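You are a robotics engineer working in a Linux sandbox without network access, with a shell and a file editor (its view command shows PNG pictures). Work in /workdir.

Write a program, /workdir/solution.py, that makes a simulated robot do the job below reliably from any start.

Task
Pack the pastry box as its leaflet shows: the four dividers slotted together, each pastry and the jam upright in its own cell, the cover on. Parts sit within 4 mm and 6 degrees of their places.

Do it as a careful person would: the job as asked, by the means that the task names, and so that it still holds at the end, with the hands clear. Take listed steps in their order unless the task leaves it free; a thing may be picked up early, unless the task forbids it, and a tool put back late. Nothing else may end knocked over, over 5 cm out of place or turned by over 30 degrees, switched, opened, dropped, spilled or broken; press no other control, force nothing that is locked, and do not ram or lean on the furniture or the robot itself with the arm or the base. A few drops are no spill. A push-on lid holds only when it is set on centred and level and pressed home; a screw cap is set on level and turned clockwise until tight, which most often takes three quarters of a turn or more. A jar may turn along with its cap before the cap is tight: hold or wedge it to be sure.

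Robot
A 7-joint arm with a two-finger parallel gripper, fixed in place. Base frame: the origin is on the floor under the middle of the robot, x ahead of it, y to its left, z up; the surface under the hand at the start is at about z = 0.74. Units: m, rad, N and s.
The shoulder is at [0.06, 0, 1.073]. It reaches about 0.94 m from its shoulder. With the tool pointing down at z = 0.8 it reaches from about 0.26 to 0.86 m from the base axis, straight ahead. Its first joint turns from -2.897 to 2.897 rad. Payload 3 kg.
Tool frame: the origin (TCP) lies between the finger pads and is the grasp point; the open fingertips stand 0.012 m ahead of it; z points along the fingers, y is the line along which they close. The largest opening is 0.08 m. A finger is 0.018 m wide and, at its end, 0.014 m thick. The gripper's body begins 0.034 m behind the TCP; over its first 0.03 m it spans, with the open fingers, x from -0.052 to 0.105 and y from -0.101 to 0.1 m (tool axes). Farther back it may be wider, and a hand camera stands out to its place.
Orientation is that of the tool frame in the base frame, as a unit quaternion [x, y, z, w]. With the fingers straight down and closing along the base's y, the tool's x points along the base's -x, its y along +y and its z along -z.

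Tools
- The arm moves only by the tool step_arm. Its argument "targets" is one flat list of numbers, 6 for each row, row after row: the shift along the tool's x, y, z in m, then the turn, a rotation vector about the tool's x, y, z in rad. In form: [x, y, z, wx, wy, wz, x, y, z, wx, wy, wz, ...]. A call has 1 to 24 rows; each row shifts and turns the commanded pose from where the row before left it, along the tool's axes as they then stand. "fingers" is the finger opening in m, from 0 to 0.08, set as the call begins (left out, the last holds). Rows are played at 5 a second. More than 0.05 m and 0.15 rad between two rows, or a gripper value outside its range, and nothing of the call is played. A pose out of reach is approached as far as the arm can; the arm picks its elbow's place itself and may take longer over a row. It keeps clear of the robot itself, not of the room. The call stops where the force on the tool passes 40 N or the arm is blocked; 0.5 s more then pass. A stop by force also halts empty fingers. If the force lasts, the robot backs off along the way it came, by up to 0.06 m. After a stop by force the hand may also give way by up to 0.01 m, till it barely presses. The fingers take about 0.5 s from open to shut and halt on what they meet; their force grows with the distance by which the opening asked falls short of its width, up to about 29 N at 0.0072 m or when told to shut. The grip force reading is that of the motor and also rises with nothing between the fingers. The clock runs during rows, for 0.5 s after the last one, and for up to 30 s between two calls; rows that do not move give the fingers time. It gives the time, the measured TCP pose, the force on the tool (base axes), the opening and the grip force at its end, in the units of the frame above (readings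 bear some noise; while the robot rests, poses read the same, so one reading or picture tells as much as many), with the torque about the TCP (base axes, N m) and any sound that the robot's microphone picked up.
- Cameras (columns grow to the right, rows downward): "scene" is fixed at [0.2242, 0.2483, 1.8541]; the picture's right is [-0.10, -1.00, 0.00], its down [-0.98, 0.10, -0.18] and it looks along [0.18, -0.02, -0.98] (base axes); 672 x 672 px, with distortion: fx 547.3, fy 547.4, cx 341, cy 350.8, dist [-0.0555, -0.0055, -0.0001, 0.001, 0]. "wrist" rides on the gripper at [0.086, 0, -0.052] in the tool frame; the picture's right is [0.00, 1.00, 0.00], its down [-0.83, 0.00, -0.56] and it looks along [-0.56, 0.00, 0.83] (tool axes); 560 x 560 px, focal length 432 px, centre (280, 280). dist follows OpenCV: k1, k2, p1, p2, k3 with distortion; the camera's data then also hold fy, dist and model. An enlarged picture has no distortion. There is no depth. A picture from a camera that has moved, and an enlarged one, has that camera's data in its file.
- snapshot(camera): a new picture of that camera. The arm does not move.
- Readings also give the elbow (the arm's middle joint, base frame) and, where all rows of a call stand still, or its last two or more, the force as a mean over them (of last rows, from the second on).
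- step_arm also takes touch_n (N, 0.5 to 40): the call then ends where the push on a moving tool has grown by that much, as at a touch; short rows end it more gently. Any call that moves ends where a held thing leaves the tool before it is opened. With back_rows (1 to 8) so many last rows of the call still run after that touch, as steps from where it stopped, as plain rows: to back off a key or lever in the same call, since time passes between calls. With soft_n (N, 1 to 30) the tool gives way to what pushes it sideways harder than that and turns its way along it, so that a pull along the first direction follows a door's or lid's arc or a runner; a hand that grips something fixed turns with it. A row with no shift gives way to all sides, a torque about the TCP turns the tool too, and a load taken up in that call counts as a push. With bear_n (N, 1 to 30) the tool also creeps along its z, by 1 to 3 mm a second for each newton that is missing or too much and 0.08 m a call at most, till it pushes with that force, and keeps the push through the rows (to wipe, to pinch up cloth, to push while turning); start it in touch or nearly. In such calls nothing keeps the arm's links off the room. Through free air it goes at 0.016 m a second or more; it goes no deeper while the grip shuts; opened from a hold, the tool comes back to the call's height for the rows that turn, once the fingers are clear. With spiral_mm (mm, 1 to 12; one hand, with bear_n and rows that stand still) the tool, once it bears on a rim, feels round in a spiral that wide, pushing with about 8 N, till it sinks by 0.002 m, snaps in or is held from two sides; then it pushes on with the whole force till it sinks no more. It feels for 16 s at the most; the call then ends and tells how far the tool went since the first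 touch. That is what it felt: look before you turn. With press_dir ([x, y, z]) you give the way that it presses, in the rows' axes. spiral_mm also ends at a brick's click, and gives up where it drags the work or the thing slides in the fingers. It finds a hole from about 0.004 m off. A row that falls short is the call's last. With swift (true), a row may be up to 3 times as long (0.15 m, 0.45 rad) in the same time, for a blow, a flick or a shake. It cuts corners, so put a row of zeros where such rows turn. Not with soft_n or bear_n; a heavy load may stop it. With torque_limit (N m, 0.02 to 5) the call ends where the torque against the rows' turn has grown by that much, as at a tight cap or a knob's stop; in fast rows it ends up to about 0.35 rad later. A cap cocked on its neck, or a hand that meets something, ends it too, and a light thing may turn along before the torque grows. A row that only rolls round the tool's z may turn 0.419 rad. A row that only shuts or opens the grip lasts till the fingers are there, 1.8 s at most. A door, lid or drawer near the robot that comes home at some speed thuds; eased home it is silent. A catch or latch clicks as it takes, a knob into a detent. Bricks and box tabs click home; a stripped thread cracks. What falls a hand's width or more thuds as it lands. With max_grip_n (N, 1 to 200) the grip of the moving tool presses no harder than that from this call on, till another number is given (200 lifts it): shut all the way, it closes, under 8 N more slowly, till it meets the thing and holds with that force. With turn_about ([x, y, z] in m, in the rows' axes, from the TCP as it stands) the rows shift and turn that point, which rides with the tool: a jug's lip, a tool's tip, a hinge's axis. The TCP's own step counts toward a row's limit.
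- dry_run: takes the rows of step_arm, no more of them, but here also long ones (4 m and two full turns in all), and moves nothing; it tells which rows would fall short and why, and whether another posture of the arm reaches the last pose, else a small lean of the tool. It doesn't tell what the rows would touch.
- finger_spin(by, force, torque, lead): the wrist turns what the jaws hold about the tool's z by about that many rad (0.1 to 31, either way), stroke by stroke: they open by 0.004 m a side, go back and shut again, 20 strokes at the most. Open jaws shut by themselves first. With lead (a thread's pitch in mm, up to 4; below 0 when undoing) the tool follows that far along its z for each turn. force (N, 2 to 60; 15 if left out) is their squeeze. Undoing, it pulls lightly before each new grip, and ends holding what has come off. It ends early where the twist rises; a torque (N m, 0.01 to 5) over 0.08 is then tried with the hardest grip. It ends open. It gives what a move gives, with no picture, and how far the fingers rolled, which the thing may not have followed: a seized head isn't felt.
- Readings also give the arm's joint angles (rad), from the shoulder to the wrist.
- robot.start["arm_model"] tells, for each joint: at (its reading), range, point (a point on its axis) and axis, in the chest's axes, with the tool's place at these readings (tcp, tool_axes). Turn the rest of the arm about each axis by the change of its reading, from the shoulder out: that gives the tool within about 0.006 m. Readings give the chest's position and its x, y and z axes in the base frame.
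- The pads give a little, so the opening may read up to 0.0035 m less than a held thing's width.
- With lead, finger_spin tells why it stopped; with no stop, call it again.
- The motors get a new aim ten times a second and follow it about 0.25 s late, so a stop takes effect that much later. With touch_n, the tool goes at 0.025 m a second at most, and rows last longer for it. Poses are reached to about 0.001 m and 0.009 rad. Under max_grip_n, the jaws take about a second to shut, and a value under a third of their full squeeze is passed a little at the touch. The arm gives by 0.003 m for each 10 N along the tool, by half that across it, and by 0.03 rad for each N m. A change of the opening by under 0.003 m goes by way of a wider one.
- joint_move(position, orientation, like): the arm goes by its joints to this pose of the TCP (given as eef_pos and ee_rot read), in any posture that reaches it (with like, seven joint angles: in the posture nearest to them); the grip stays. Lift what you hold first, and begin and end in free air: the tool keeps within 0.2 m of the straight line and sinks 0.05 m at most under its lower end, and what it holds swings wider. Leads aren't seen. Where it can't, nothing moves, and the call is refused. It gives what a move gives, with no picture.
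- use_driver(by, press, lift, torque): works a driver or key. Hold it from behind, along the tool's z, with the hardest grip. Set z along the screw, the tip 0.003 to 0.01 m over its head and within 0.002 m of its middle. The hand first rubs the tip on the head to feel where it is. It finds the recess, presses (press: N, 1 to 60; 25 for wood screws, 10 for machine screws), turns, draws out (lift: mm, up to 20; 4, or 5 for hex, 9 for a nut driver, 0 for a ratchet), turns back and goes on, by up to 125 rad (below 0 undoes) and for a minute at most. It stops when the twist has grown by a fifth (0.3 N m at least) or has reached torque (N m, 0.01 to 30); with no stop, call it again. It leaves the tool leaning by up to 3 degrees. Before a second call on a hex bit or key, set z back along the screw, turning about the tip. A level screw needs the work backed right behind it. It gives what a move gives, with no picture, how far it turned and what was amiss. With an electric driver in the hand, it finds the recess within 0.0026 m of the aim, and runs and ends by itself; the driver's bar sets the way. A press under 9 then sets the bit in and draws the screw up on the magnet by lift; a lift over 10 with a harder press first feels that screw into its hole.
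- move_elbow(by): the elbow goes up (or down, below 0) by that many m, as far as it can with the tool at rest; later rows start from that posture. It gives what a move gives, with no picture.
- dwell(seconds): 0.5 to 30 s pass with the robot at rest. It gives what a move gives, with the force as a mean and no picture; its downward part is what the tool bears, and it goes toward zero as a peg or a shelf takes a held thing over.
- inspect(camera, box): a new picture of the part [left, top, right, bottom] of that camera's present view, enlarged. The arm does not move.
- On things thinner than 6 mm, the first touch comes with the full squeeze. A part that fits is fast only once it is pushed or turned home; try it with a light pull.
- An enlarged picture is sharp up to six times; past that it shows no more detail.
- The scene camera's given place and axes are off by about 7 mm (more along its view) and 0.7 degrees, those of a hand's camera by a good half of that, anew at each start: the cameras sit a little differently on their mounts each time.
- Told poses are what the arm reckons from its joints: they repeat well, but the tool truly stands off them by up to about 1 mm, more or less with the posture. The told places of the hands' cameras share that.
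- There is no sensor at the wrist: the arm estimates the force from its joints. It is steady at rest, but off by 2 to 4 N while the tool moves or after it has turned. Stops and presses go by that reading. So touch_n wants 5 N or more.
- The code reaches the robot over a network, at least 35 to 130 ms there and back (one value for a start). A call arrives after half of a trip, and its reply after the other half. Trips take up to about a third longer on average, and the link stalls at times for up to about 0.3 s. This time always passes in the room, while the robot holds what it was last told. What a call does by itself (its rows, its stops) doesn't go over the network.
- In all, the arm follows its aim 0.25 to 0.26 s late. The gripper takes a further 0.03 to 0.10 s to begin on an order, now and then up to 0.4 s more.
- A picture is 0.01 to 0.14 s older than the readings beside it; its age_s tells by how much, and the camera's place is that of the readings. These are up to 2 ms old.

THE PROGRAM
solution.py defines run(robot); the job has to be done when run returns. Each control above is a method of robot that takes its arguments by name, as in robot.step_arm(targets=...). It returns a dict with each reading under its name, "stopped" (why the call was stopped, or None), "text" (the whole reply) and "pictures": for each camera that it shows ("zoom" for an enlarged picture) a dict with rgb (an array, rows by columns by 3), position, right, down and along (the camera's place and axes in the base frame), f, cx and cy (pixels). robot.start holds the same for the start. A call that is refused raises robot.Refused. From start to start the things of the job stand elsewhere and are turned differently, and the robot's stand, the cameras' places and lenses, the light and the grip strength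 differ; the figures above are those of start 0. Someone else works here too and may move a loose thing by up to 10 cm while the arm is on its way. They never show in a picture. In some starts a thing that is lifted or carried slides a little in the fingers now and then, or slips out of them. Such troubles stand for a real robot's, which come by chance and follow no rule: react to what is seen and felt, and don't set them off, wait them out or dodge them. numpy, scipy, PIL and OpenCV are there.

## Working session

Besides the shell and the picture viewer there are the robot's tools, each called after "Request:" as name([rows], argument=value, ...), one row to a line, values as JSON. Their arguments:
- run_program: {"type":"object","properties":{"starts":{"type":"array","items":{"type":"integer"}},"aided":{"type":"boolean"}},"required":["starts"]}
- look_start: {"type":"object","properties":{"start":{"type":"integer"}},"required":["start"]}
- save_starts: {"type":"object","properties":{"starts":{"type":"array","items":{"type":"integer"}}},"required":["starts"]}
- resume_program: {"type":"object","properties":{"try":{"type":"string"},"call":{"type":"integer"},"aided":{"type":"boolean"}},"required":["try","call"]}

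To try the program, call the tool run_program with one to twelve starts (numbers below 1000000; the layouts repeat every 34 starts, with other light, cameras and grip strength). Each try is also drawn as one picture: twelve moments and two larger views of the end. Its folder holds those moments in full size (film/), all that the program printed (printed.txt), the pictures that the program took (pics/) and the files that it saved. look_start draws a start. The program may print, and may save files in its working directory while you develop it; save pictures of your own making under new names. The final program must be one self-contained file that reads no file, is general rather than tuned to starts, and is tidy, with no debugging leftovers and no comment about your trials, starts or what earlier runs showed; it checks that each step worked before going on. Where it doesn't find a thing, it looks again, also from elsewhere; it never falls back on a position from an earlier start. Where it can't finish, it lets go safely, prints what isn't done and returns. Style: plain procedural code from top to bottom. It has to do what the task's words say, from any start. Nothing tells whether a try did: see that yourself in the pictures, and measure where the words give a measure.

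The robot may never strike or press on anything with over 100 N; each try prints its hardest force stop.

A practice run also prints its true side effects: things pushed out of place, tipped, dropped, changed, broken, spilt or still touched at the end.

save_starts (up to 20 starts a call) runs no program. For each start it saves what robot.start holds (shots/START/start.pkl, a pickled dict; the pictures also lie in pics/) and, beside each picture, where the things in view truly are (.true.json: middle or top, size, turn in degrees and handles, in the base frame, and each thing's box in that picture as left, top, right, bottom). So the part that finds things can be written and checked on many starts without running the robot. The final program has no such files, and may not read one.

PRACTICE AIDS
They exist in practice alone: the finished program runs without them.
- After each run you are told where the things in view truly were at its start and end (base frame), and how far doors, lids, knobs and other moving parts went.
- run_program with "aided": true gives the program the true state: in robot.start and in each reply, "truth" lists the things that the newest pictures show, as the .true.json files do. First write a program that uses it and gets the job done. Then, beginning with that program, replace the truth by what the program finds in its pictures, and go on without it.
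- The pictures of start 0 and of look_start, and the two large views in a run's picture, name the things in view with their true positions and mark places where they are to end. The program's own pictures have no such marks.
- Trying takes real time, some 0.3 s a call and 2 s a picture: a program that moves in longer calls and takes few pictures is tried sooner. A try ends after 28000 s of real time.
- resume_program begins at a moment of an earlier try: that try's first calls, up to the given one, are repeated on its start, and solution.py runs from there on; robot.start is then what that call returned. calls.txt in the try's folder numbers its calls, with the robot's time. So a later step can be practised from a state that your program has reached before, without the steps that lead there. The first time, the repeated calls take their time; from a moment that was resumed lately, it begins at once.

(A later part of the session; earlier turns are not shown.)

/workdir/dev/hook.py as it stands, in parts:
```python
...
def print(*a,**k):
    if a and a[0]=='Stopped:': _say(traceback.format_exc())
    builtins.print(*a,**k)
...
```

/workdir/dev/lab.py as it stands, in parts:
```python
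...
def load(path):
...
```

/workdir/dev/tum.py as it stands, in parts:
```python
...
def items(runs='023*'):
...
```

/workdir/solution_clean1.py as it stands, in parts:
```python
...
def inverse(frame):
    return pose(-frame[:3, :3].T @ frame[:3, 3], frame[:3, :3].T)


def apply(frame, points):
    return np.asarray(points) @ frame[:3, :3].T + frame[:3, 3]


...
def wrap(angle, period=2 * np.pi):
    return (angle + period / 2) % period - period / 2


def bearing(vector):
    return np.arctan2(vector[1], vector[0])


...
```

Request:
run_program(starts=[10201,10202,10204,10205,10208,10209,10210,10212,10214,10215,10216,10218], aided=true)

```text
start 10201: the program ran to its end; ended at 940 s after 356 calls; force stops 0; side effects: none; picture: runs/035_start10201/film.png
truly, at the start (base frame, m): pastry box middle [0.435, 0.373, 0.752], turned -10.0 degrees; long divider middle [0.293, 0.576, 0.752], turned -45.0 degrees; short divider middle [0.336, 0.619, 0.752], turned -45.0 degrees; long divider middle [0.315, 0.598, 0.752], turned -45.0 degrees; short divider middle [0.357, 0.64, 0.752], turned -45.0 degrees; mini cinnamon swirl middle [0.827, 0.233, 0.755], turned -48.0 degrees; mini croissant middle [0.397, 0.14, 0.756], turned 51.0 degrees; mini brioche middle [0.709, 0.107, 0.761], turned -59.0 degrees; mini jam pot middle [0.663, 0.192, 0.762], turned 159.0 degrees; mini brioche middle [0.527, -0.016, 0.759], turned 131.0 degrees; mini croissant middle [0.559, 0.193, 0.757], turned -1.0 degrees; mini cinnamon swirl middle [0.675, -0.004, 0.755], turned -175.0 degrees; mini chocolate roll middle [0.578, -0.052, 0.755], turned -124.0 degrees; box cover middle [0.16, 0.505, 0.78], turned 85.0 degrees; pastry pan middle [0.617, 0.14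, 0.753], turned -45.0 degrees
truly, at the end (base frame, m): pastry box middle [0.435, 0.375, 0.752], turned -10.0 degrees; long divider middle [0.431, 0.349, 0.753], turned -10.0 degrees; short divider middle [0.404, 0.381, 0.753], turned -99.0 degrees; long divider middle [0.44, 0.402, 0.753], turned -10.0 degrees; short divider middle [0.359, 0.644, 0.755], turned -45.0 degrees; mini chocolate roll middle [0.284, 0.276, 0.755], turned 64.0 degrees; mini cinnamon swirl middle [0.827, 0.233, 0.755], turned -48.0 degrees; mini croissant middle [0.397, 0.14, 0.756], turned 51.0 degrees; mini brioche middle [0.709, 0.107, 0.761], turned -59.0 degrees; mini jam pot middle [0.663, 0.192, 0.762], turned 159.0 degrees; mini brioche middle [0.527, -0.016, 0.759], turned 131.0 degrees; mini croissant middle [0.559, 0.193, 0.757], turned -1.0 degrees; mini cinnamon swirl middle [0.675, -0.004, 0.755], turned -175.0 degrees; mini chocolate roll middle [0.578, -0.052, 0.755], turned -124.0 degrees; box cover middle [0.16, 0.505, 0.78], turned 85.0 degrees; crank handle middle [0.162, 0.75, 0.75], turned 45.0 degrees
Stopped: the short divider did not get into its place
Not in place: short divider, croissant, swirl, chocolate roll, brioche, jam, brioche, chocolate roll, swirl, croissant, cover

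start 10202: the program ran to its end; ended at 786 s after 405 calls; force stops 0; side effects: none; picture: runs/035_start10202/film.png
truly, at the start (base frame, m): pastry box middle [0.427, 0.41, 0.752], turned -44.0 degrees; long divider middle [0.293, 0.647, 0.752], turned -45.0 degrees; short divider middle [0.336, 0.689, 0.752], turned -45.0 degrees; long divider middle [0.428, 0.67, 0.75], turned -45.0 degrees; short divider middle [0.357, 0.711, 0.752], turned -45.0 degrees; mini chocolate roll middle [0.241, 0.383, 0.755], turned 60.0 degrees; mini cinnamon swirl middle [0.506, 0.211, 0.756], turned -100.0 degrees; mini croissant middle [0.574, 0.173, 0.757], turned -9.0 degrees; mini brioche middle [0.585, 0.468, 0.759], turned 62.0 degrees; mini jam pot middle [0.614, 0.106, 0.762], turned -45.0 degrees; mini brioche middle [0.474, 0.113, 0.759], turned -76.0 degrees; mini croissant middle [0.599, 0.015, 0.756], turned -75.0 degrees; mini cinnamon swirl middle [0.757, 0.115, 0.755], turned -81.0 degrees; mini chocolate roll middle [0.581, 0.285, 0.757], turned -122.0 degrees; box cover middle [0.166, 0.562, 0.779], turned 116.0 degrees; leaflet middle [0.605, 0.677, 0.873], turned -49.0 degrees
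truly, at the end (base frame, m): box cover middle [0.428, 0.41, 0.782], turned -44.0 degrees; leaflet middle [0.605, 0.677, 0.873], turned -49.0 degrees; pastry pan middle [0.617, 0.211, 0.753], turned -45.0 degrees
The box is packed.

start 10204: the program ran to its end; ended at 837 s after 446 calls; force stops 0; side effects: none; picture: runs/035_start10204/film.png
truly, at the start (base frame, m): pastry box middle [0.239, 0.438, 0.752], turned 72.0 degrees; long divider middle [0.114, 0.719, 0.75], turned -43.0 degrees; short divider middle [0.194, 0.76, 0.752], turned -45.0 degrees; long divider middle [0.173, 0.739, 0.752], turned -45.0 degrees; short divider middle [0.216, 0.781, 0.752], turned -45.0 degrees; mini chocolate roll middle [0.291, 0.21, 0.755], turned 177.0 degrees; mini cinnamon swirl middle [0.358, 0.281, 0.756], turned -4.0 degrees; mini croissant middle [0.507, 0.112, 0.756], turned -36.0 degrees; mini brioche middle [0.392, 0.136, 0.759], turned 162.0 degrees; mini jam pot middle [0.662, 0.388, 0.761], turned -171.0 degrees; mini brioche middle [0.437, 0.076, 0.759], turned 140.0 degrees; mini croissant middle [0.523, 0.373, 0.757], turned -62.0 degrees; mini cinnamon swirl middle [0.507, 0.257, 0.756], turned -177.0 degrees; mini chocolate roll middle [0.479, 0.488, 0.755], turned 53.0 degrees; box cover middle [-0.021, 0.663, 0.779], turned 46.0 degrees; pastry pan middle [0.475, 0.281, 0.753], turned -45.0 degrees
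truly, at the end (base frame, m): pastry box middle [0.239, 0.438, 0.752], turned 72.0 degrees; box cover middle [0.239, 0.439, 0.782], turned 72.0 degrees; pastry pan middle [0.475, 0.282, 0.753], turned -45.0 degrees; leaflet middle [0.515, 0.674, 0.873], turned -41.0 degrees
The box is packed.

start 10205: the program ran to its end; ended at 886 s after 436 calls; force stops 0; side effects: none; picture: runs/035_start10205/film.png
truly, at the start (base frame, m): pastry box middle [0.297, 0.45, 0.752], turned 71.0 degrees; long divider middle [0.223, 0.718, 0.752], turned -45.0 degrees; short divider middle [0.265, 0.76, 0.752], turned -45.0 degrees; long divider middle [0.244, 0.739, 0.752], turned -45.0 degrees; short divider middle [0.286, 0.781, 0.752], turned -45.0 degrees; mini chocolate roll middle [0.659, 0.18, 0.755], turned -139.0 degrees; mini cinnamon swirl middle [0.554, 0.27, 0.756], turned 158.0 degrees; mini croissant middle [0.388, 0.606, 0.756], turned -17.0 degrees; mini brioche middle [0.345, 0.255, 0.759], turned -136.0 degrees; mini jam pot middle [0.501, 0.231, 0.762], turned -51.0 degrees; mini brioche middle [0.763, 0.352, 0.759], turned 178.0 degrees; mini croissant middle [0.466, 0.129, 0.756], turned 76.0 degrees; mini cinnamon swirl middle [0.71, 0.406, 0.755], turned 174.0 degrees; mini chocolate roll middle [0.478, 0.543, 0.755], turned -19.0 degrees; box cover middle [0.088, 0.636, 0.779], turned -27.0 degrees; pastry pan middle [0.546, 0.281, 0.753], turned -45.0 degrees
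truly, at the end (base frame, m): box cover middle [0.296, 0.451, 0.782], turned 71.0 degrees; pastry pan middle [0.546, 0.281, 0.753], turned -45.0 degrees; leaflet middle [0.58, 0.703, 0.873], turned -41.0 degrees
The box is packed.

start 10208: the program ran to its end; ended at 776 s after 412 calls; force stops 0; side effects: none; picture: runs/035_start10208/film.png
truly, at the start (base frame, m): pastry box middle [0.417, 0.25, 0.752], turned 129.0 degrees; long divider middle [0.33, 0.49, 0.75], turned -44.0 degrees; short divider middle [0.371, 0.583, 0.752], turned -45.0 degrees; long divider middle [0.35, 0.562, 0.752], turned -45.0 degrees; short divider middle [0.392, 0.605, 0.752], turned -45.0 degrees; mini chocolate roll middle [0.617, -0.095, 0.755], turned 55.0 degrees; mini cinnamon swirl middle [0.538, 0.347, 0.755], turned 155.0 degrees; mini croissant middle [0.504, 0.494, 0.756], turned 128.0 degrees; mini brioche middle [0.648, 0.095, 0.761], turned -139.0 degrees; mini jam pot middle [0.754, 0.13, 0.762], turned -38.0 degrees; mini brioche middle [0.517, -0.012, 0.759], turned 137.0 degrees; mini croissant middle [0.857, 0.244, 0.756], turned -34.0 degrees; mini cinnamon swirl middle [0.85, 0.071, 0.755], turned 82.0 degrees; mini chocolate roll middle [0.643, 0.212, 0.757], turned 171.0 degrees; box cover middle [0.219, 0.45, 0.779], turned -45.0 degrees; pastry pan middle [0.652, 0.105, 0.753], turned -45.0 degrees
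truly, at the end (base frame, m): pastry box middle [0.418, 0.25, 0.752], turned 129.0 degrees; box cover middle [0.418, 0.249, 0.782], turned 129.0 degrees; pastry pan middle [0.652, 0.105, 0.753], turned -45.0 degrees; leaflet middle [0.714, 0.503, 0.873], turned -41.0 degrees
The box is packed.

start 10209: the program ran to its end; ended at 743 s after 396 calls; force stops 0; side effects: none; picture: runs/035_start10209/film.png
truly, at the start (base frame, m): pastry box middle [0.428, 0.357, 0.752], turned -42.0 degrees; long divider middle [0.293, 0.576, 0.752], turned -45.0 degrees; short divider middle [0.336, 0.619, 0.752], turned -45.0 degrees; long divider middle [0.315, 0.598, 0.752], turned -45.0 degrees; short divider middle [0.357, 0.64, 0.752], turned -45.0 degrees; mini chocolate roll middle [0.56, -0.046, 0.755], turned -146.0 degrees; mini cinnamon swirl middle [0.347, 0.228, 0.755], turned 177.0 degrees; mini croissant middle [0.702, 0.011, 0.756], turned -143.0 degrees; mini brioche middle [0.626, 0.352, 0.759], turned 21.0 degrees; mini jam pot middle [0.623, 0.252, 0.762], turned 92.0 degrees; mini brioche middle [0.395, 0.171, 0.759], turned -77.0 degrees; mini croissant middle [0.76, 0.271, 0.756], turned 6.0 degrees; mini cinnamon swirl middle [0.617, 0.14, 0.756], turned 5.0 degrees; mini chocolate roll middle [0.541, 0.101, 0.757], turned -159.0 degrees; box cover middle [0.21, 0.47, 0.779], turned 31.0 degrees; pastry pan middle [0.617, 0.14, 0.753], turned -45.0 degrees
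truly, at the end (base frame, m): pastry box middle [0.428, 0.358, 0.752], turned -42.0 degrees; box cover middle [0.428, 0.358, 0.782], turned -42.0 degrees; leaflet middle [0.593, 0.593, 0.873], turned -48.0 degrees; pastry pan middle [0.617, 0.14, 0.753], turned -45.0 degrees
The box is packed.

start 10210: the program ran to its end; ended at 766 s after 409 calls; force stops 0; side effects: none; picture: runs/035_start10210/film.png
truly, at the start (base frame, m): pastry box middle [0.322, 0.485, 0.752], turned 58.0 degrees; long divider middle [0.152, 0.718, 0.752], turned -45.0 degrees; short divider middle [0.194, 0.76, 0.752], turned -45.0 degrees; long divider middle [0.318, 0.725, 0.75], turned -43.0 degrees; short divider middle [0.216, 0.781, 0.752], turned -45.0 degrees; mini chocolate roll middle [0.535, 0.143, 0.755], turned 52.0 degrees; mini cinnamon swirl middle [0.449, 0.306, 0.756], turned -103.0 degrees; mini croissant middle [0.593, 0.28, 0.757], turned 86.0 degrees; mini brioche middle [0.165, 0.418, 0.759], turned 125.0 degrees; mini jam pot middle [0.209, 0.322, 0.761], turned -79.0 degrees; mini brioche middle [0.374, 0.146, 0.759], turned -11.0 degrees; mini croissant middle [0.39, 0.252, 0.757], turned 161.0 degrees; mini cinnamon swirl middle [0.724, 0.397, 0.755], turned 75.0 degrees; mini chocolate roll middle [0.677, 0.457, 0.755], turned 170.0 degrees; box cover middle [0.062, 0.576, 0.779], turned -166.0 degrees; pastry pan middle [0.475, 0.281, 0.753], turned -45.0 degrees
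truly, at the end (base frame, m): pastry box middle [0.323, 0.486, 0.752], turned 58.0 degrees; box cover middle [0.323, 0.485, 0.782], turned 58.0 degrees; leaflet middle [0.486, 0.734, 0.873], turned -46.0 degrees; pastry pan middle [0.475, 0.281, 0.753], turned -45.0 degrees
The box is packed.

start 10212: the program ran to its end; ended at 834 s after 426 calls; force stops 0; side effects: none; picture: runs/035_start10212/film.png
truly, at the start (base frame, m): pastry box middle [0.467, 0.375, 0.752], turned -45.0 degrees; long divider middle [0.305, 0.584, 0.75], turned -45.0 degrees; short divider middle [0.371, 0.654, 0.752], turned -45.0 degrees; long divider middle [0.35, 0.633, 0.752], turned -45.0 degrees; short divider middle [0.392, 0.675, 0.752], turned -45.0 degrees; mini chocolate roll middle [0.425, 0.209, 0.755], turned 156.0 degrees; mini cinnamon swirl middle [0.327, 0.3, 0.755], turned 146.0 degrees; mini croissant middle [0.629, 0.4, 0.756], turned 138.0 degrees; mini brioche middle [0.613, 0.078, 0.761], turned 113.0 degrees; mini jam pot middle [0.722, 0.125, 0.762], turned 151.0 degrees; mini brioche middle [0.56, 0.023, 0.759], turned -179.0 degrees; mini croissant middle [0.82, 0.287, 0.756], turned 51.0 degrees; mini cinnamon swirl middle [0.613, 0.258, 0.756], turned 4.0 degrees; mini chocolate roll middle [0.757, 0.178, 0.757], turned -37.0 degrees; box cover middle [0.226, 0.485, 0.779], turned -130.0 degrees
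truly, at the end (base frame, m): pastry box middle [0.466, 0.374, 0.752], turned -45.0 degrees; box cover middle [0.465, 0.375, 0.782], turned -45.0 degrees; pastry pan middle [0.652, 0.175, 0.753], turned -45.0 degrees; leaflet middle [0.689, 0.623, 0.873], turned -47.0 degrees
The box is packed.

start 10214: the program ran to its end; ended at 835 s after 427 calls; force stops 0; side effects: none; picture: runs/035_start10214/film.png
truly, at the start (base frame, m): pastry box middle [0.413, 0.502, 0.752], turned -38.0 degrees; long divider middle [0.203, 0.606, 0.75], turned -54.0 degrees; short divider middle [0.265, 0.689, 0.752], turned -45.0 degrees; long divider middle [0.217, 0.693, 0.752], turned -49.0 degrees; short divider middle [0.286, 0.711, 0.752], turned -45.0 degrees; mini chocolate roll middle [0.547, 0.323, 0.757], turned -114.0 degrees; mini cinnamon swirl middle [0.665, 0.334, 0.755], turned 16.0 degrees; mini croissant middle [0.33, 0.185, 0.756], turned 147.0 degrees; mini brioche middle [0.251, 0.437, 0.759], turned 22.0 degrees; mini jam pot middle [0.593, 0.016, 0.761], turned -65.0 degrees; mini brioche middle [0.583, 0.141, 0.761], turned 58.0 degrees; mini croissant middle [0.357, 0.268, 0.756], turned -6.0 degrees; mini cinnamon swirl middle [0.459, 0.218, 0.756], turned 124.0 degrees; mini chocolate roll middle [0.535, 0.086, 0.757], turned -137.0 degrees; box cover middle [0.097, 0.519, 0.779], turned -49.0 degrees; pastry pan middle [0.546, 0.211, 0.753], turned -45.0 degrees
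truly, at the end (base frame, m): pastry box middle [0.414, 0.501, 0.752], turned -38.0 degrees; box cover middle [0.414, 0.501, 0.782], turned -38.0 degrees; leaflet middle [0.594, 0.645, 0.873], turned -44.0 degrees; pastry pan middle [0.546, 0.211, 0.753], turned -45.0 degrees
The box is packed.

start 10215: the program ran to its end; ended at 732 s after 397 calls; force stops 0; side effects: none; picture: runs/035_start10215/film.png
truly, at the start (base frame, m): pastry box middle [0.446, 0.399, 0.752], turned -45.0 degrees; long divider middle [0.329, 0.612, 0.752], turned -45.0 degrees; short divider middle [0.371, 0.654, 0.752], turned -45.0 degrees; long divider middle [0.35, 0.633, 0.752], turned -45.0 degrees; short divider middle [0.392, 0.675, 0.752], turned -45.0 degrees; mini chocolate roll middle [0.45, 0.196, 0.755], turned -138.0 degrees; mini cinnamon swirl middle [0.361, 0.245, 0.755], turned 129.0 degrees; mini croissant middle [0.672, 0.098, 0.757], turned 31.0 degrees; mini brioche middle [0.626, -0.006, 0.759], turned -98.0 degrees; mini jam pot middle [0.554, 0.158, 0.762], turned 19.0 degrees; mini brioche middle [0.774, 0.095, 0.759], turned -112.0 degrees; mini croissant middle [0.829, 0.153, 0.756], turned -154.0 degrees; mini cinnamon swirl middle [0.839, 0.318, 0.755], turned 91.0 degrees; mini chocolate roll middle [0.701, 0.342, 0.755], turned -35.0 degrees; box cover middle [0.209, 0.525, 0.779], turned 129.0 degrees; feed shelf middle [0.065, 0.673, 0.75], turned 45.0 degrees
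truly, at the end (base frame, m): pastry box middle [0.446, 0.4, 0.752], turned -45.0 degrees; box cover middle [0.447, 0.4, 0.782], turned -45.0 degrees; leaflet middle [0.69, 0.61, 0.873], turned -53.0 degrees; pastry pan middle [0.652, 0.175, 0.753], turned -45.0 degrees
The box is packed.

start 10216: the program ran to its end; ended at 863 s after 434 calls; force stops 0; side effects: none; picture: runs/035_start10216/film.png
truly, at the start (base frame, m): pastry box middle [0.502, 0.401, 0.752], turned -47.0 degrees; long divider middle [0.329, 0.612, 0.752], turned -45.0 degrees; short divider middle [0.371, 0.654, 0.752], turned -45.0 degrees; long divider middle [0.35, 0.633, 0.752], turned -45.0 degrees; short divider middle [0.392, 0.675, 0.752], turned -45.0 degrees; mini chocolate roll middle [0.579, 0.218, 0.757], turned 10.0 degrees; mini cinnamon swirl middle [0.285, 0.395, 0.755], turned -132.0 degrees; mini croissant middle [0.795, 0.356, 0.756], turned 96.0 degrees; mini brioche middle [0.481, 0.106, 0.759], turned -31.0 degrees; mini jam pot middle [0.564, 0.016, 0.761], turned 95.0 degrees; mini brioche middle [0.429, 0.252, 0.759], turned -177.0 degrees; mini croissant middle [0.752, 0.168, 0.757], turned 141.0 degrees; mini cinnamon swirl middle [0.679, 0.092, 0.756], turned 132.0 degrees; mini chocolate roll middle [0.643, 0.289, 0.757], turned 31.0 degrees; box cover middle [0.209, 0.549, 0.779], turned -129.0 degrees
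truly, at the end (base frame, m): pastry box middle [0.502, 0.4, 0.752], turned -48.0 degrees; box cover middle [0.502, 0.4, 0.782], turned -47.0 degrees; leaflet middle [0.641, 0.636, 0.873], turned -50.0 degrees; pastry pan middle [0.652, 0.175, 0.753], turned -45.0 degrees
The box is packed.

start 10218: the program ran to its end; ended at 858 s after 439 calls; force stops 0; side effects: none; picture: runs/035_start10218/film.png
truly, at the start (base frame, m): pastry box middle [0.534, 0.235, 0.752], turned 92.0 degrees; long divider middle [0.615, 0.5, 0.752], turned -90.0 degrees; short divider middle [0.675, 0.5, 0.752], turned -90.0 degrees; long divider middle [0.645, 0.5, 0.752], turned -90.0 degrees; short divider middle [0.705, 0.5, 0.752], turned -90.0 degrees; mini chocolate roll middle [0.71, -0.16, 0.755], turned 18.0 degrees; mini cinnamon swirl middle [0.698, 0.086, 0.755], turned -1.0 degrees; mini croissant middle [0.677, 0.267, 0.756], turned -94.0 degrees; mini brioche middle [0.374, 0.159, 0.759], turned 178.0 degrees; mini jam pot middle [0.727, -0.095, 0.761], turned -94.0 degrees; mini brioche middle [0.373, 0.029, 0.759], turned 174.0 degrees; mini croissant middle [0.503, 0.059, 0.757], turned -143.0 degrees; mini cinnamon swirl middle [0.612, 0.013, 0.756], turned 31.0 degrees; mini chocolate roll middle [0.489, -0.094, 0.757], turned 175.0 degrees; box cover middle [0.478, 0.466, 0.779], turned 4.0 degrees; pastry pan middle [0.525, -0.022, 0.753], turned -90.0 degrees
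truly, at the end (base frame, m): pastry box middle [0.534, 0.236, 0.752], turned 92.0 degrees; box cover middle [0.535, 0.235, 0.782], turned 92.0 degrees; pastry pan middle [0.525, -0.022, 0.753], turned -90.0 degrees; leaflet middle [0.873, 0.217, 0.873], turned -80.0 degrees
The box is packed.
```

```bash
cd /workdir; N=22 W=140 python dev/sum.py 035 | grep -v WAYOUT
```

```text
== 035_start10201 fills 16 0 END real 1253s Stopped: the short divider did not get into its place Not in
   15 found box@[436 377 740] m0.84 s1.00 err[1 4 0] -179deg
   15 found cover@[159 509 740] m0.89 s1.00 err[-1 4 -1] 0deg
   101 lose short@[356 640 807] m0.88 s0.82 err[-3 -4 52] -0deg tilt149
   221 = find_missing ['short divider'] (406s)
   356 found short@[674 46 752] m0.88 s0.82 err[270 -335 -1] -36deg
   356 = side_step False (6s)
   356 = side_step False (7s)
   356 = side_step False (6s)
   356 Traceback (most recent call last):
   raise {place.kind} did not get into its place")
   RuntimeError: short divider did not get into its place
   356 TRUTH ? 'types.SimpleNamespace' object has no attribute 'last'
== 035_start10202 fills 14 86 END real 917s The box is packed.
   184 hold crois@[422 491 795] m0.76 s0.84 err[2 -1 1] -1deg tilt2 gap 35.8 CHANGED 2.4
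   190 = check_laid crois@[419 495 744] m0.78 s0.97 err[1 1 1] -1deg misfit 0.72 off [-2.6 1.2 0.0] -0.4
   229 hold choco@[510 406 797] m0.73 s0.76 err[0 -0 2] 2deg tilt2 gap 36.8 CHANGED 0.9
   235 = check_laid choco@[509 402 744] m0.84 s0.93 err[1 -1 2] 0deg misfit 0.74 off [0.9 -2.8 0.0] -1.6
   274 hold jam@[427 410 793] m0.75 s0.53 err[1 -0 1] gap 38.4 CHANGED 3.9
   404 TRUTH ['cho 2.6mm 2deg t0']
== 035_start10204 fills 16 37 END real 974s The box is packed.
   15 found box@[236 433 740] m0.93 s1.00 err[-3 -5 0] -0deg
   15 found cover@[-20 657 740] m0.95 s0.96 err[1 -6 0] -0deg
   34 found crois@[506 112 739] m0.85 s0.96 err[-17 -261 -2] 27deg
   34 = get_bearings missing ['long divider', 'short divider', 'chocolate roll'] (308s)
   52 = find_missing ['long divider', 'short divider'] (35s)
   144 TIGHT route 3.9
   152 TIGHT route 3.6
   345 grasp crois@[522 373 741] m0.78 s0.99 err[-1 -0 -0] 2deg u0 tip16 across90 lean14 spin-1.7 r0.59 cost2.8 gap53 PARK[0.483 0.319] t0
   376 STOP stopped in row 5: the held thing left the tool; the commanded pose is [0.4870 0.3185 0.8204] [-0.6 0.1 -1.7] 0.0198
   377 lose crois@[486 319 794] m0.75 s0.85 err[8 5 53] -18deg
   446 TRUTH []
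== 035_start10205 fills 17 5 END real 1021s The box is packed.
   15 found box@[296 458 740] m0.88 s1.00 err[-1 8 0] 0deg
   15 found cover@[84 642 740] m0.95 s1.00 err[-4 6 0] -180deg
   77 = check_laid long @[271 461 753] m0.81 s0.80 err[-1 1 -0] -0deg misfit 0.71 off [1.1 0.9 0.0] -0.4 (5s)
   173 = grasp False gap 53.2 (15s)
   177 lose crois@[388 607 740] m0.10 s0.99 err[-0 1 -0] 1deg
   195 found crois@[368 695 740] m0.73 s1.00 err[-20 89 -0] 11deg
   368 grasp crois@[367 695 740] m0.82 s0.99 err[-1 0 -0] 1deg u0 tip14 across90 lean34 spin1.9 r0.76 cost1.0 gap53 PARK[0.360 0.643] t0
   436 TRUTH []
== 035_start10208 fills 16 76 END real 852s The box is packed.
   15 found box@[412 244 740] m0.87 s1.00 err[-5 -6 0] -0deg
   15 found cover@[221 444 740] m0.82 s0.85 err[2 -6 0] 180deg
   148 grasp crois@[857 243 741] m0.81 s0.97 err[0 -1 1] 1deg u0 tip16 across90 lean18 spin2.3 r0.83 cost2.8 gap53 PARK[0.612 0.342] t0
   181 hold crois@[415 169 796] m0.74 s0.87 err[-0 -0 -0] -0deg tilt1 gap 36.9 CHANGED 1.1
   344 grasp crois@[504 493 741] m0.84 s0.99 err[0 -1 1] 1deg u0 tip14 across90 lean18 spin-1.7 r0.66 cost1.9 gap53 PARK[0.467 0.468] t0
   374 hold crois@[419 332 794] m0.75 s0.87 err[-0 -1 0] -0deg tilt1 gap 36.9 CHANGED 0.7
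   412 TRUTH []
== 035_start10209 fills 15 43 END real 891s The box is packed.
   330 grasp crois@[702 10 740] m0.83 s0.99 err[-0 -1 0] 0deg u0 tip16 across90 lean21 spin0.6 r0.64 cost3.1 gap48 PARK[0.664 0.141] t0
   396 TRUTH []
== 035_start10210 fills 16 66 END real 948s The box is packed.
   18 found cover@[60 572 740] m0.86 s1.00 err[-2 -4 0] -179deg
   324 grasp crois@[593 279 741] m0.77 s0.99 err[1 -1 -0] 0deg u0 tip14 across90 lean18 spin1.0 r0.60 cost2.0 gap53 PARK[0.540 0.289] t0
   370 nudge crois@[244 460 742] m0.81 s0.97 err[-0 -1 -1] -0deg u0 tip23 across90 lean0 spin-0.1 r0.50 cost-2.0 gap46 misfit 0.79 off [-0.4 1.0 0.
   408 TRUTH []
== 035_start10212 fills 15 34 END real 948s The box is packed.
   19 found box@[463 379 740] m0.74 s1.00 err[-4 4 0] -180deg
   19 found cover@[221 487 740] m0.88 s1.00 err[-5 2 0] -180deg
   36 = get_bearings missing ['long divider', 'short divider', 'swirl'] (312s)
   58 = find_missing ['long divider', 'short divider'] (39s)
   261 TRUE mini jam pot now [0.665, 0.194, 0.762] 150.0 0 nearest old 89 mm
   262 lose jam@[722 125 741] m0.19 s1.00 err[57 -69 0]
   262 = grasp False gap 79.5
   426 TRUTH []
== 035_start10214 fills 16 5 END real 1003s The box is packed.
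   15 found box@[416 496 740] m0.84 s1.00 err[3 -6 0] 180deg
   15 found cover@[102 517 740] m0.93 s0.96 err[5 -2 0] 179deg
   168 hold crois@[396 581 794] m0.78 s0.84 err[-1 1 -1] -2deg tilt2 gap 36.2 CHANGED 1.8
   291 grasp choco@[535 87 741] m0.81 s1.00 err[-0 1 -0] -2deg u0 tip17 across0 lean14 spin2.1 r0.48 cost3.0 gap63 PARK[0.538 0.147] t0
   366 put_away held
   427 TRUTH []
== 035_start10215 fills 15 32 END real 863s The box is packed.
   322 grasp crois@[828 152 740] m0.80 s0.93 err[-1 -1 0] -0deg u0 tip5 across30 lean12 spin2.3 r0.78 cost3.5 gap66 PARK[0.713 0.189] t0
   397 TRUTH []
== 035_start10216 fills 17 3 END real 1011s The box is packed.
   161 = grasp False gap 53.0 (13s)
   165 lose crois@[752 167 741] m0.03 s0.99 err[-0 -1 0] 0deg
   181 found crois@[718 239 741] m0.66 s1.00 err[-34 71 0] -6deg
   360 grasp crois@[718 239 741] m0.76 s1.00 err[-0 0 0] 0deg u0 tip16 across90 lean14 spin2.0 r0.70 cost2.0 gap53 PARK[0.669 0.226] t0
   434 TRUTH ['cro 1.3mm 4deg t0']
== 035_start10218 fills 17 8 END real 1035s The box is packed.
   19 found box@[536 242 740] m0.91 s0.95 err[2 7 0] 0deg
   19 found cover@[477 472 740] m0.93 s1.00 err[-1 6 0] -0deg
   36 = get_bearings missing ['long divider', 'short divider', 'brioche'] (316s)
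   56 = find_missing ['long divider', 'short divider'] (38s)
   177 = grasp False gap 52.8 (11s)
   181 lose crois@[678 267 740] m0.09 s0.99 err[1 -0 0] 1deg
   199 found crois@[692 194 740] m0.71 s1.00 err[15 -73 0] 2deg
   371 grasp crois@[503 58 742] m0.79 s0.98 err[0 -1 1] 0deg u0 tip14 across90 lean18 spin0.5 r0.45 cost2.0 gap53 PARK[0.530 0.012] t0
   439 TRUTH []
```

View /workdir/runs/035_start10201/film.png

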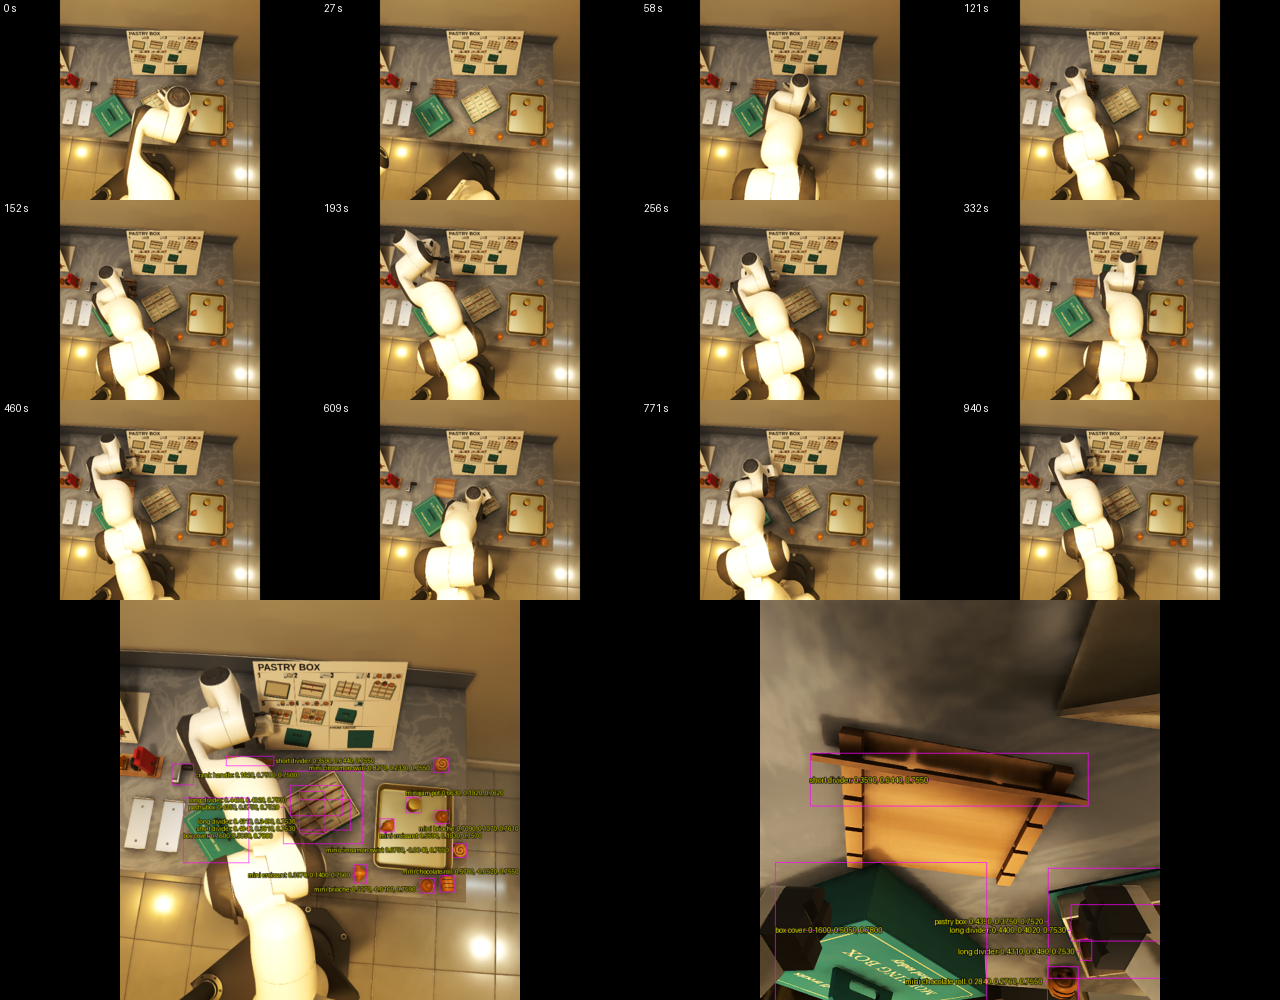

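```bash
cd /workdir && awk '$1>=92 && $1<=230' runs/035_start10201/debug.txt | cut -c1-170 | grep -v "changed by as much" | head -30; awk '$1>=345' runs/035_start10201/debug.txt | cut -c1-150 | head -12; cat dev/pics.py; grep snapshot runs/035_start10201/calls.txt | awk '$1>95 && $1<170 {printf "%s ",$1}'; cat dev/tum.py; cat dev/x7.py
```

```text
 93  196   grasp short@[357 640 753] m0.89 s0.82 err[-0 0 1] 0deg u0 tip-5 across90 lean0 spin1.2 r0.71 cost0.0 gap14 
 95  200     refit approach True short@[357 640 753] m0.70 s0.82 err[0 -0 1] 0deg moved 0.7 0.0
 95  200     refit approach True short@[357 640 753] m0.88 s0.82 err[0 0 1] 0deg moved 0.5 0.0
 95  200     refit approach True cover@[158 504 741] m0.71 s0.19 err[-2 -1 -0] 1deg moved 0.0 0.0
100  209   = grasp True gap 2.4 (16s)
101  210   lose short@[356 640 807] m0.88 s0.82 err[-3 -4 52] -0deg tilt149
101  210 find_missing short divider lost ['short divider']
109  225   found rack@[325 608 741] m0.89 s0.99  
136  318   found rack@[325 608 741] m0.86 s0.99  
221  562 = find_missing ['short divider'] (406s)
221  562 fill 2 short divider ---------- real 827s
224  584   refit refresh True short@[336 619 753] m0.83 s0.82 err[0 -0 1] 0deg moved 2.0 0.2
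224  584   grasp short@[336 619 753] m0.83 s0.82 err[0 -0 1] 0deg u0 tip-1 across90 lean0 spin1.2 r0.68 cost0.6 gap14 
226  587     refit approach True short@[337 618 753] m0.71 s0.81 err[1 -1 1] 0deg moved 1.0 0.0
226  587     refit approach True short@[337 618 753] m0.75 s0.82 err[1 -1 1] 0deg moved 0.3 0.0
226  587     refit approach True cover@[159 504 741] m0.71 s0.27 err[-1 -1 -0] 0deg moved 0.1 0.0
356  940   found short@[674 46 752] m0.88 s0.82 err[270 -335 -1] -36deg 
356  940 = find_missing [] (286s)
356  940 fill 3 short divider ---------- real 1150s
356  940   = side_step False (6s)
356  940 fill 3 short divider ---------- real 1158s
356  940   = side_step False (6s)
356  940 fill 3 short divider ---------- real 1166s
356  940   = side_step False (6s)
356  940 fill 3 short divider ---------- real 1175s
356  940   = side_step False (6s)
356  940 fill 3 short divider ---------- real 1183s
356  940   = side_step False (6s)
# python dev/pics.py RUN size call... -> view/a.png (plain pictures)
import sys,pickle,glob,cv2,numpy as np
d=sorted(glob.glob('/workdir/runs/%s*'%sys.argv[1]))[0]; S=int(sys.argv[2]); ims=[]
L=pickle.load(open(d+'/calls.pkl','rb')); K=[i for i,l in enumerate(L) if l[0]=='snapshot']
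for c in sys.argv[3:]:
    k=min((k for k in K if k>=int(c)),default=max(K)); im=cv2.resize(cv2.imdecode(L[k][2]['pictures']['wrist']['rgb'],1)[:,:,::-1],(S,S),interpolation=cv2.INTER_AREA).copy()
    cv2.putText(im,str(k),(3,13),0,0.45,(255,255,255),1,cv2.LINE_AA); ims.append(im)
cols=min(len(ims),max(1,1400//S))
while len(ims)%cols: ims.append(np.zeros_like(ims[0]))
cv2.imwrite('/workdir/view/a.png',np.vstack([np.hstack(ims[i:i+cols]) for i in range(0,len(ims),cols)]))
104 109 111 113 117 120 122 125 127 131 133 136 138 140 142 146 148 150 152 157 159 162 165 169 exec(open('/workdir/dev/lab.py').read())
def items(runs='023*'):
    for d in sorted(glob.glob('/workdir/runs/'+runs)):
        I=pickle.load(open(d+'/items.pkl','rb')); V=views_of(d,lambda i:i<40 or any(it["calls"][0]<i<=it["calls"][2] for it in I))
        for k,it in enumerate(I):
            n0,n1,n2=it['calls']; o=SimpleNamespace(**it); o.name='%s.%d'%(d.split('start')[1],k)
            o.far=[V[n] for n in V if n0<n<=n1]; o.close=[V[n] for n in V if n1<n<=n2]
            for v in o.close[-1:]:
                T=[t for t in v.truth or [] if t['name']==o.truth['name']]
                if T: o.truth=min(T,key=lambda t:np.linalg.norm(np.array(t['centre'])-o.truth['centre']))
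            o.c=np.array(o.truth['centre']); o.tilt=o.truth['tilt']
            o.job=SimpleNamespace(mount=o.mount,table=o.table,neutral=np.median([V[n].usual for n in sorted(V)[:5]],axis=0),doubt=.001,held=None,lost=[],things=[new_thing(k,p) for k,p in o.things])
            yield o
import re
_N=int(re.search(r'start(\d+)',os.getcwd()).group(1))
_S=SimpleNamespace(rng=np.random.default_rng(_N+1000),k=0,items=[]); _D.cap=420
def _drop(job,aim,u):
    thing=job.held; rng=_S.rng; lay=laying(job,thing,holding(job),aim())
    path=route(job,raised(job,lay.tool)); i=int(np.clip(u*len(path),0,len(path)-1))
    move(job,path[:i],0) if i else None
    job.held=None; move(job,path[i:i+2],fingers=.02); set_fingers(job,.08); thing.pose=measured(job)@job.hold; lose(job,thing)
    _say('SABOTAGE drop',thing.kind,'u%.2f'%u); return thing
def hover_over(job,aim,f=hover_over):
    thing=job.held; _S.k+=1
    if _S.k<=(0,0,2,1)[_N%4] or is_flat(thing): return f(job,aim)
    old=[u for u in _D.truth if 'divider' in u['name']]
    thing=_drop(job,aim,_S.rng.choice([0,_S.rng.random(),_S.rng.random(),.8+.2*_S.rng.random()])); n0=_D.n
    overlook(job,thing.pose[:3,3],.34,2); n1=_D.n
    T=[u for u in _D.truth if _NAMES.get(u['name'])==thing.kind and all(np.linalg.norm(t.pose[:3,3]-u['centre'])>.004 for t in job.things if t.kind in DIVIDERS)]
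    if not T: raise RuntimeError('not in view')
    u=min(T,key=lambda u:np.linalg.norm(thing.pose[:3,3]-u['centre'])); c=np.array(u['centre'])
    look_closely(job,c+_S.rng.normal(0,.006,3)); _say('ITEM',u)
    _S.items.append(dict(kind=thing.kind,calls=(n0,n1,_D.n),truth=u,mount=job.mount,table=job.table,things=[(t.kind,t.pose) for t in job.things],last=thing.pose)); pickle.dump(_S.items,open('items.pkl','wb'))
    job.lost=[]; t=new_thing(thing.kind,pose(c,turn(np.radians(u['yaw'])*Z)@turn(np.radians(u['tilt'])*X))); t.dead=True; job.things.append(t)
    if over_box(job,t.pose) or _S.k>=4: raise RuntimeError('done')
    return None
def next_move(job,place):
    own=[t for t in job.things if t.kind in DIVIDERS and not hasattr(t,'dead') and t not in contents(job)]
    own=[t for t in own if t.kind==place.kind] or own
    p=best_plan(job,own,goal_of(job,place))
    if p is None: raise RuntimeError('no plan')
    return p
```

```bash
cd /workdir && python dev/pics.py 035_start10201 460 104 109 111 113 117 120; python - <<'E'
exec(open('/workdir/dev/lab.py').read())
for d in sorted(glob.glob('runs/028*')):
    try: I=pickle.load(open(d+'/items.pkl','rb'))
    except Exception: continue
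    for it in I:
        u=it['truth']; r=[p for k,p in it['things'] if k=='rack']
        print(d[-4:],it['kind'][:5],u['tilt'],u['centre'][2],np.round(apply(inverse(r[0]),u['centre'])*1000) if r else '', 'yaw %.0f'%wrap(u['yaw']-np.degrees(bearing(r[0][:3,0])),180) if r else '')
E
```

```text
art0 long  3 0.755 [ 8. 46. 15.] yaw -2
art0 long  0 0.752 [-1. 14. 12.] yaw 0
art0 short 172 0.764 [-228.   -0.   24.] yaw 0
art1 long  8 0.765 [-197.   52.   24.] yaw 30
rt12 long  90 0.748 [-91.  16.   8.] yaw 2
rt12 long  8 0.765 [-245.   85.   25.] yaw 0
rt14 short 90 0.749 [ -5. -32.   9.] yaw -2
rt14 short 179 0.774 [-178.    8.   34.] yaw -70
rt18 short 179 0.774 [-282.  110.   34.] yaw -83
art2 short 176 0.756 [-89.  22.  16.] yaw -31
art2 short 177 0.756 [-23. -32.  16.] yaw -9
rt20 long  8 0.765 [-252.  127.   25.] yaw 63
rt24 long  5 0.758 [-73.  19.  18.] yaw -18
rt24 long  9 0.766 [-258.   86.   26.] yaw -68
rt29 long  11 0.77 [-173.  114.   30.] yaw -37
art4 long  11 0.769 [-186.  148.   29.] yaw -49
art7 long  3 0.755 [-3. 45. 15.] yaw -1
art7 short 180 0.758 [ -5. -41.  18.] yaw -1
art7 short 180 0.753 [-262.  181.   13.] yaw -81
art9 long  3 0.757 [-92.  25.  17.] yaw 1
art9 long  10 0.767 [-106.   45.   27.] yaw 2
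art9 short 180 0.752 [ -0. -16.  12.] yaw 0
art9 short 90 0.756 [-231.   74.   16.] yaw 4
```

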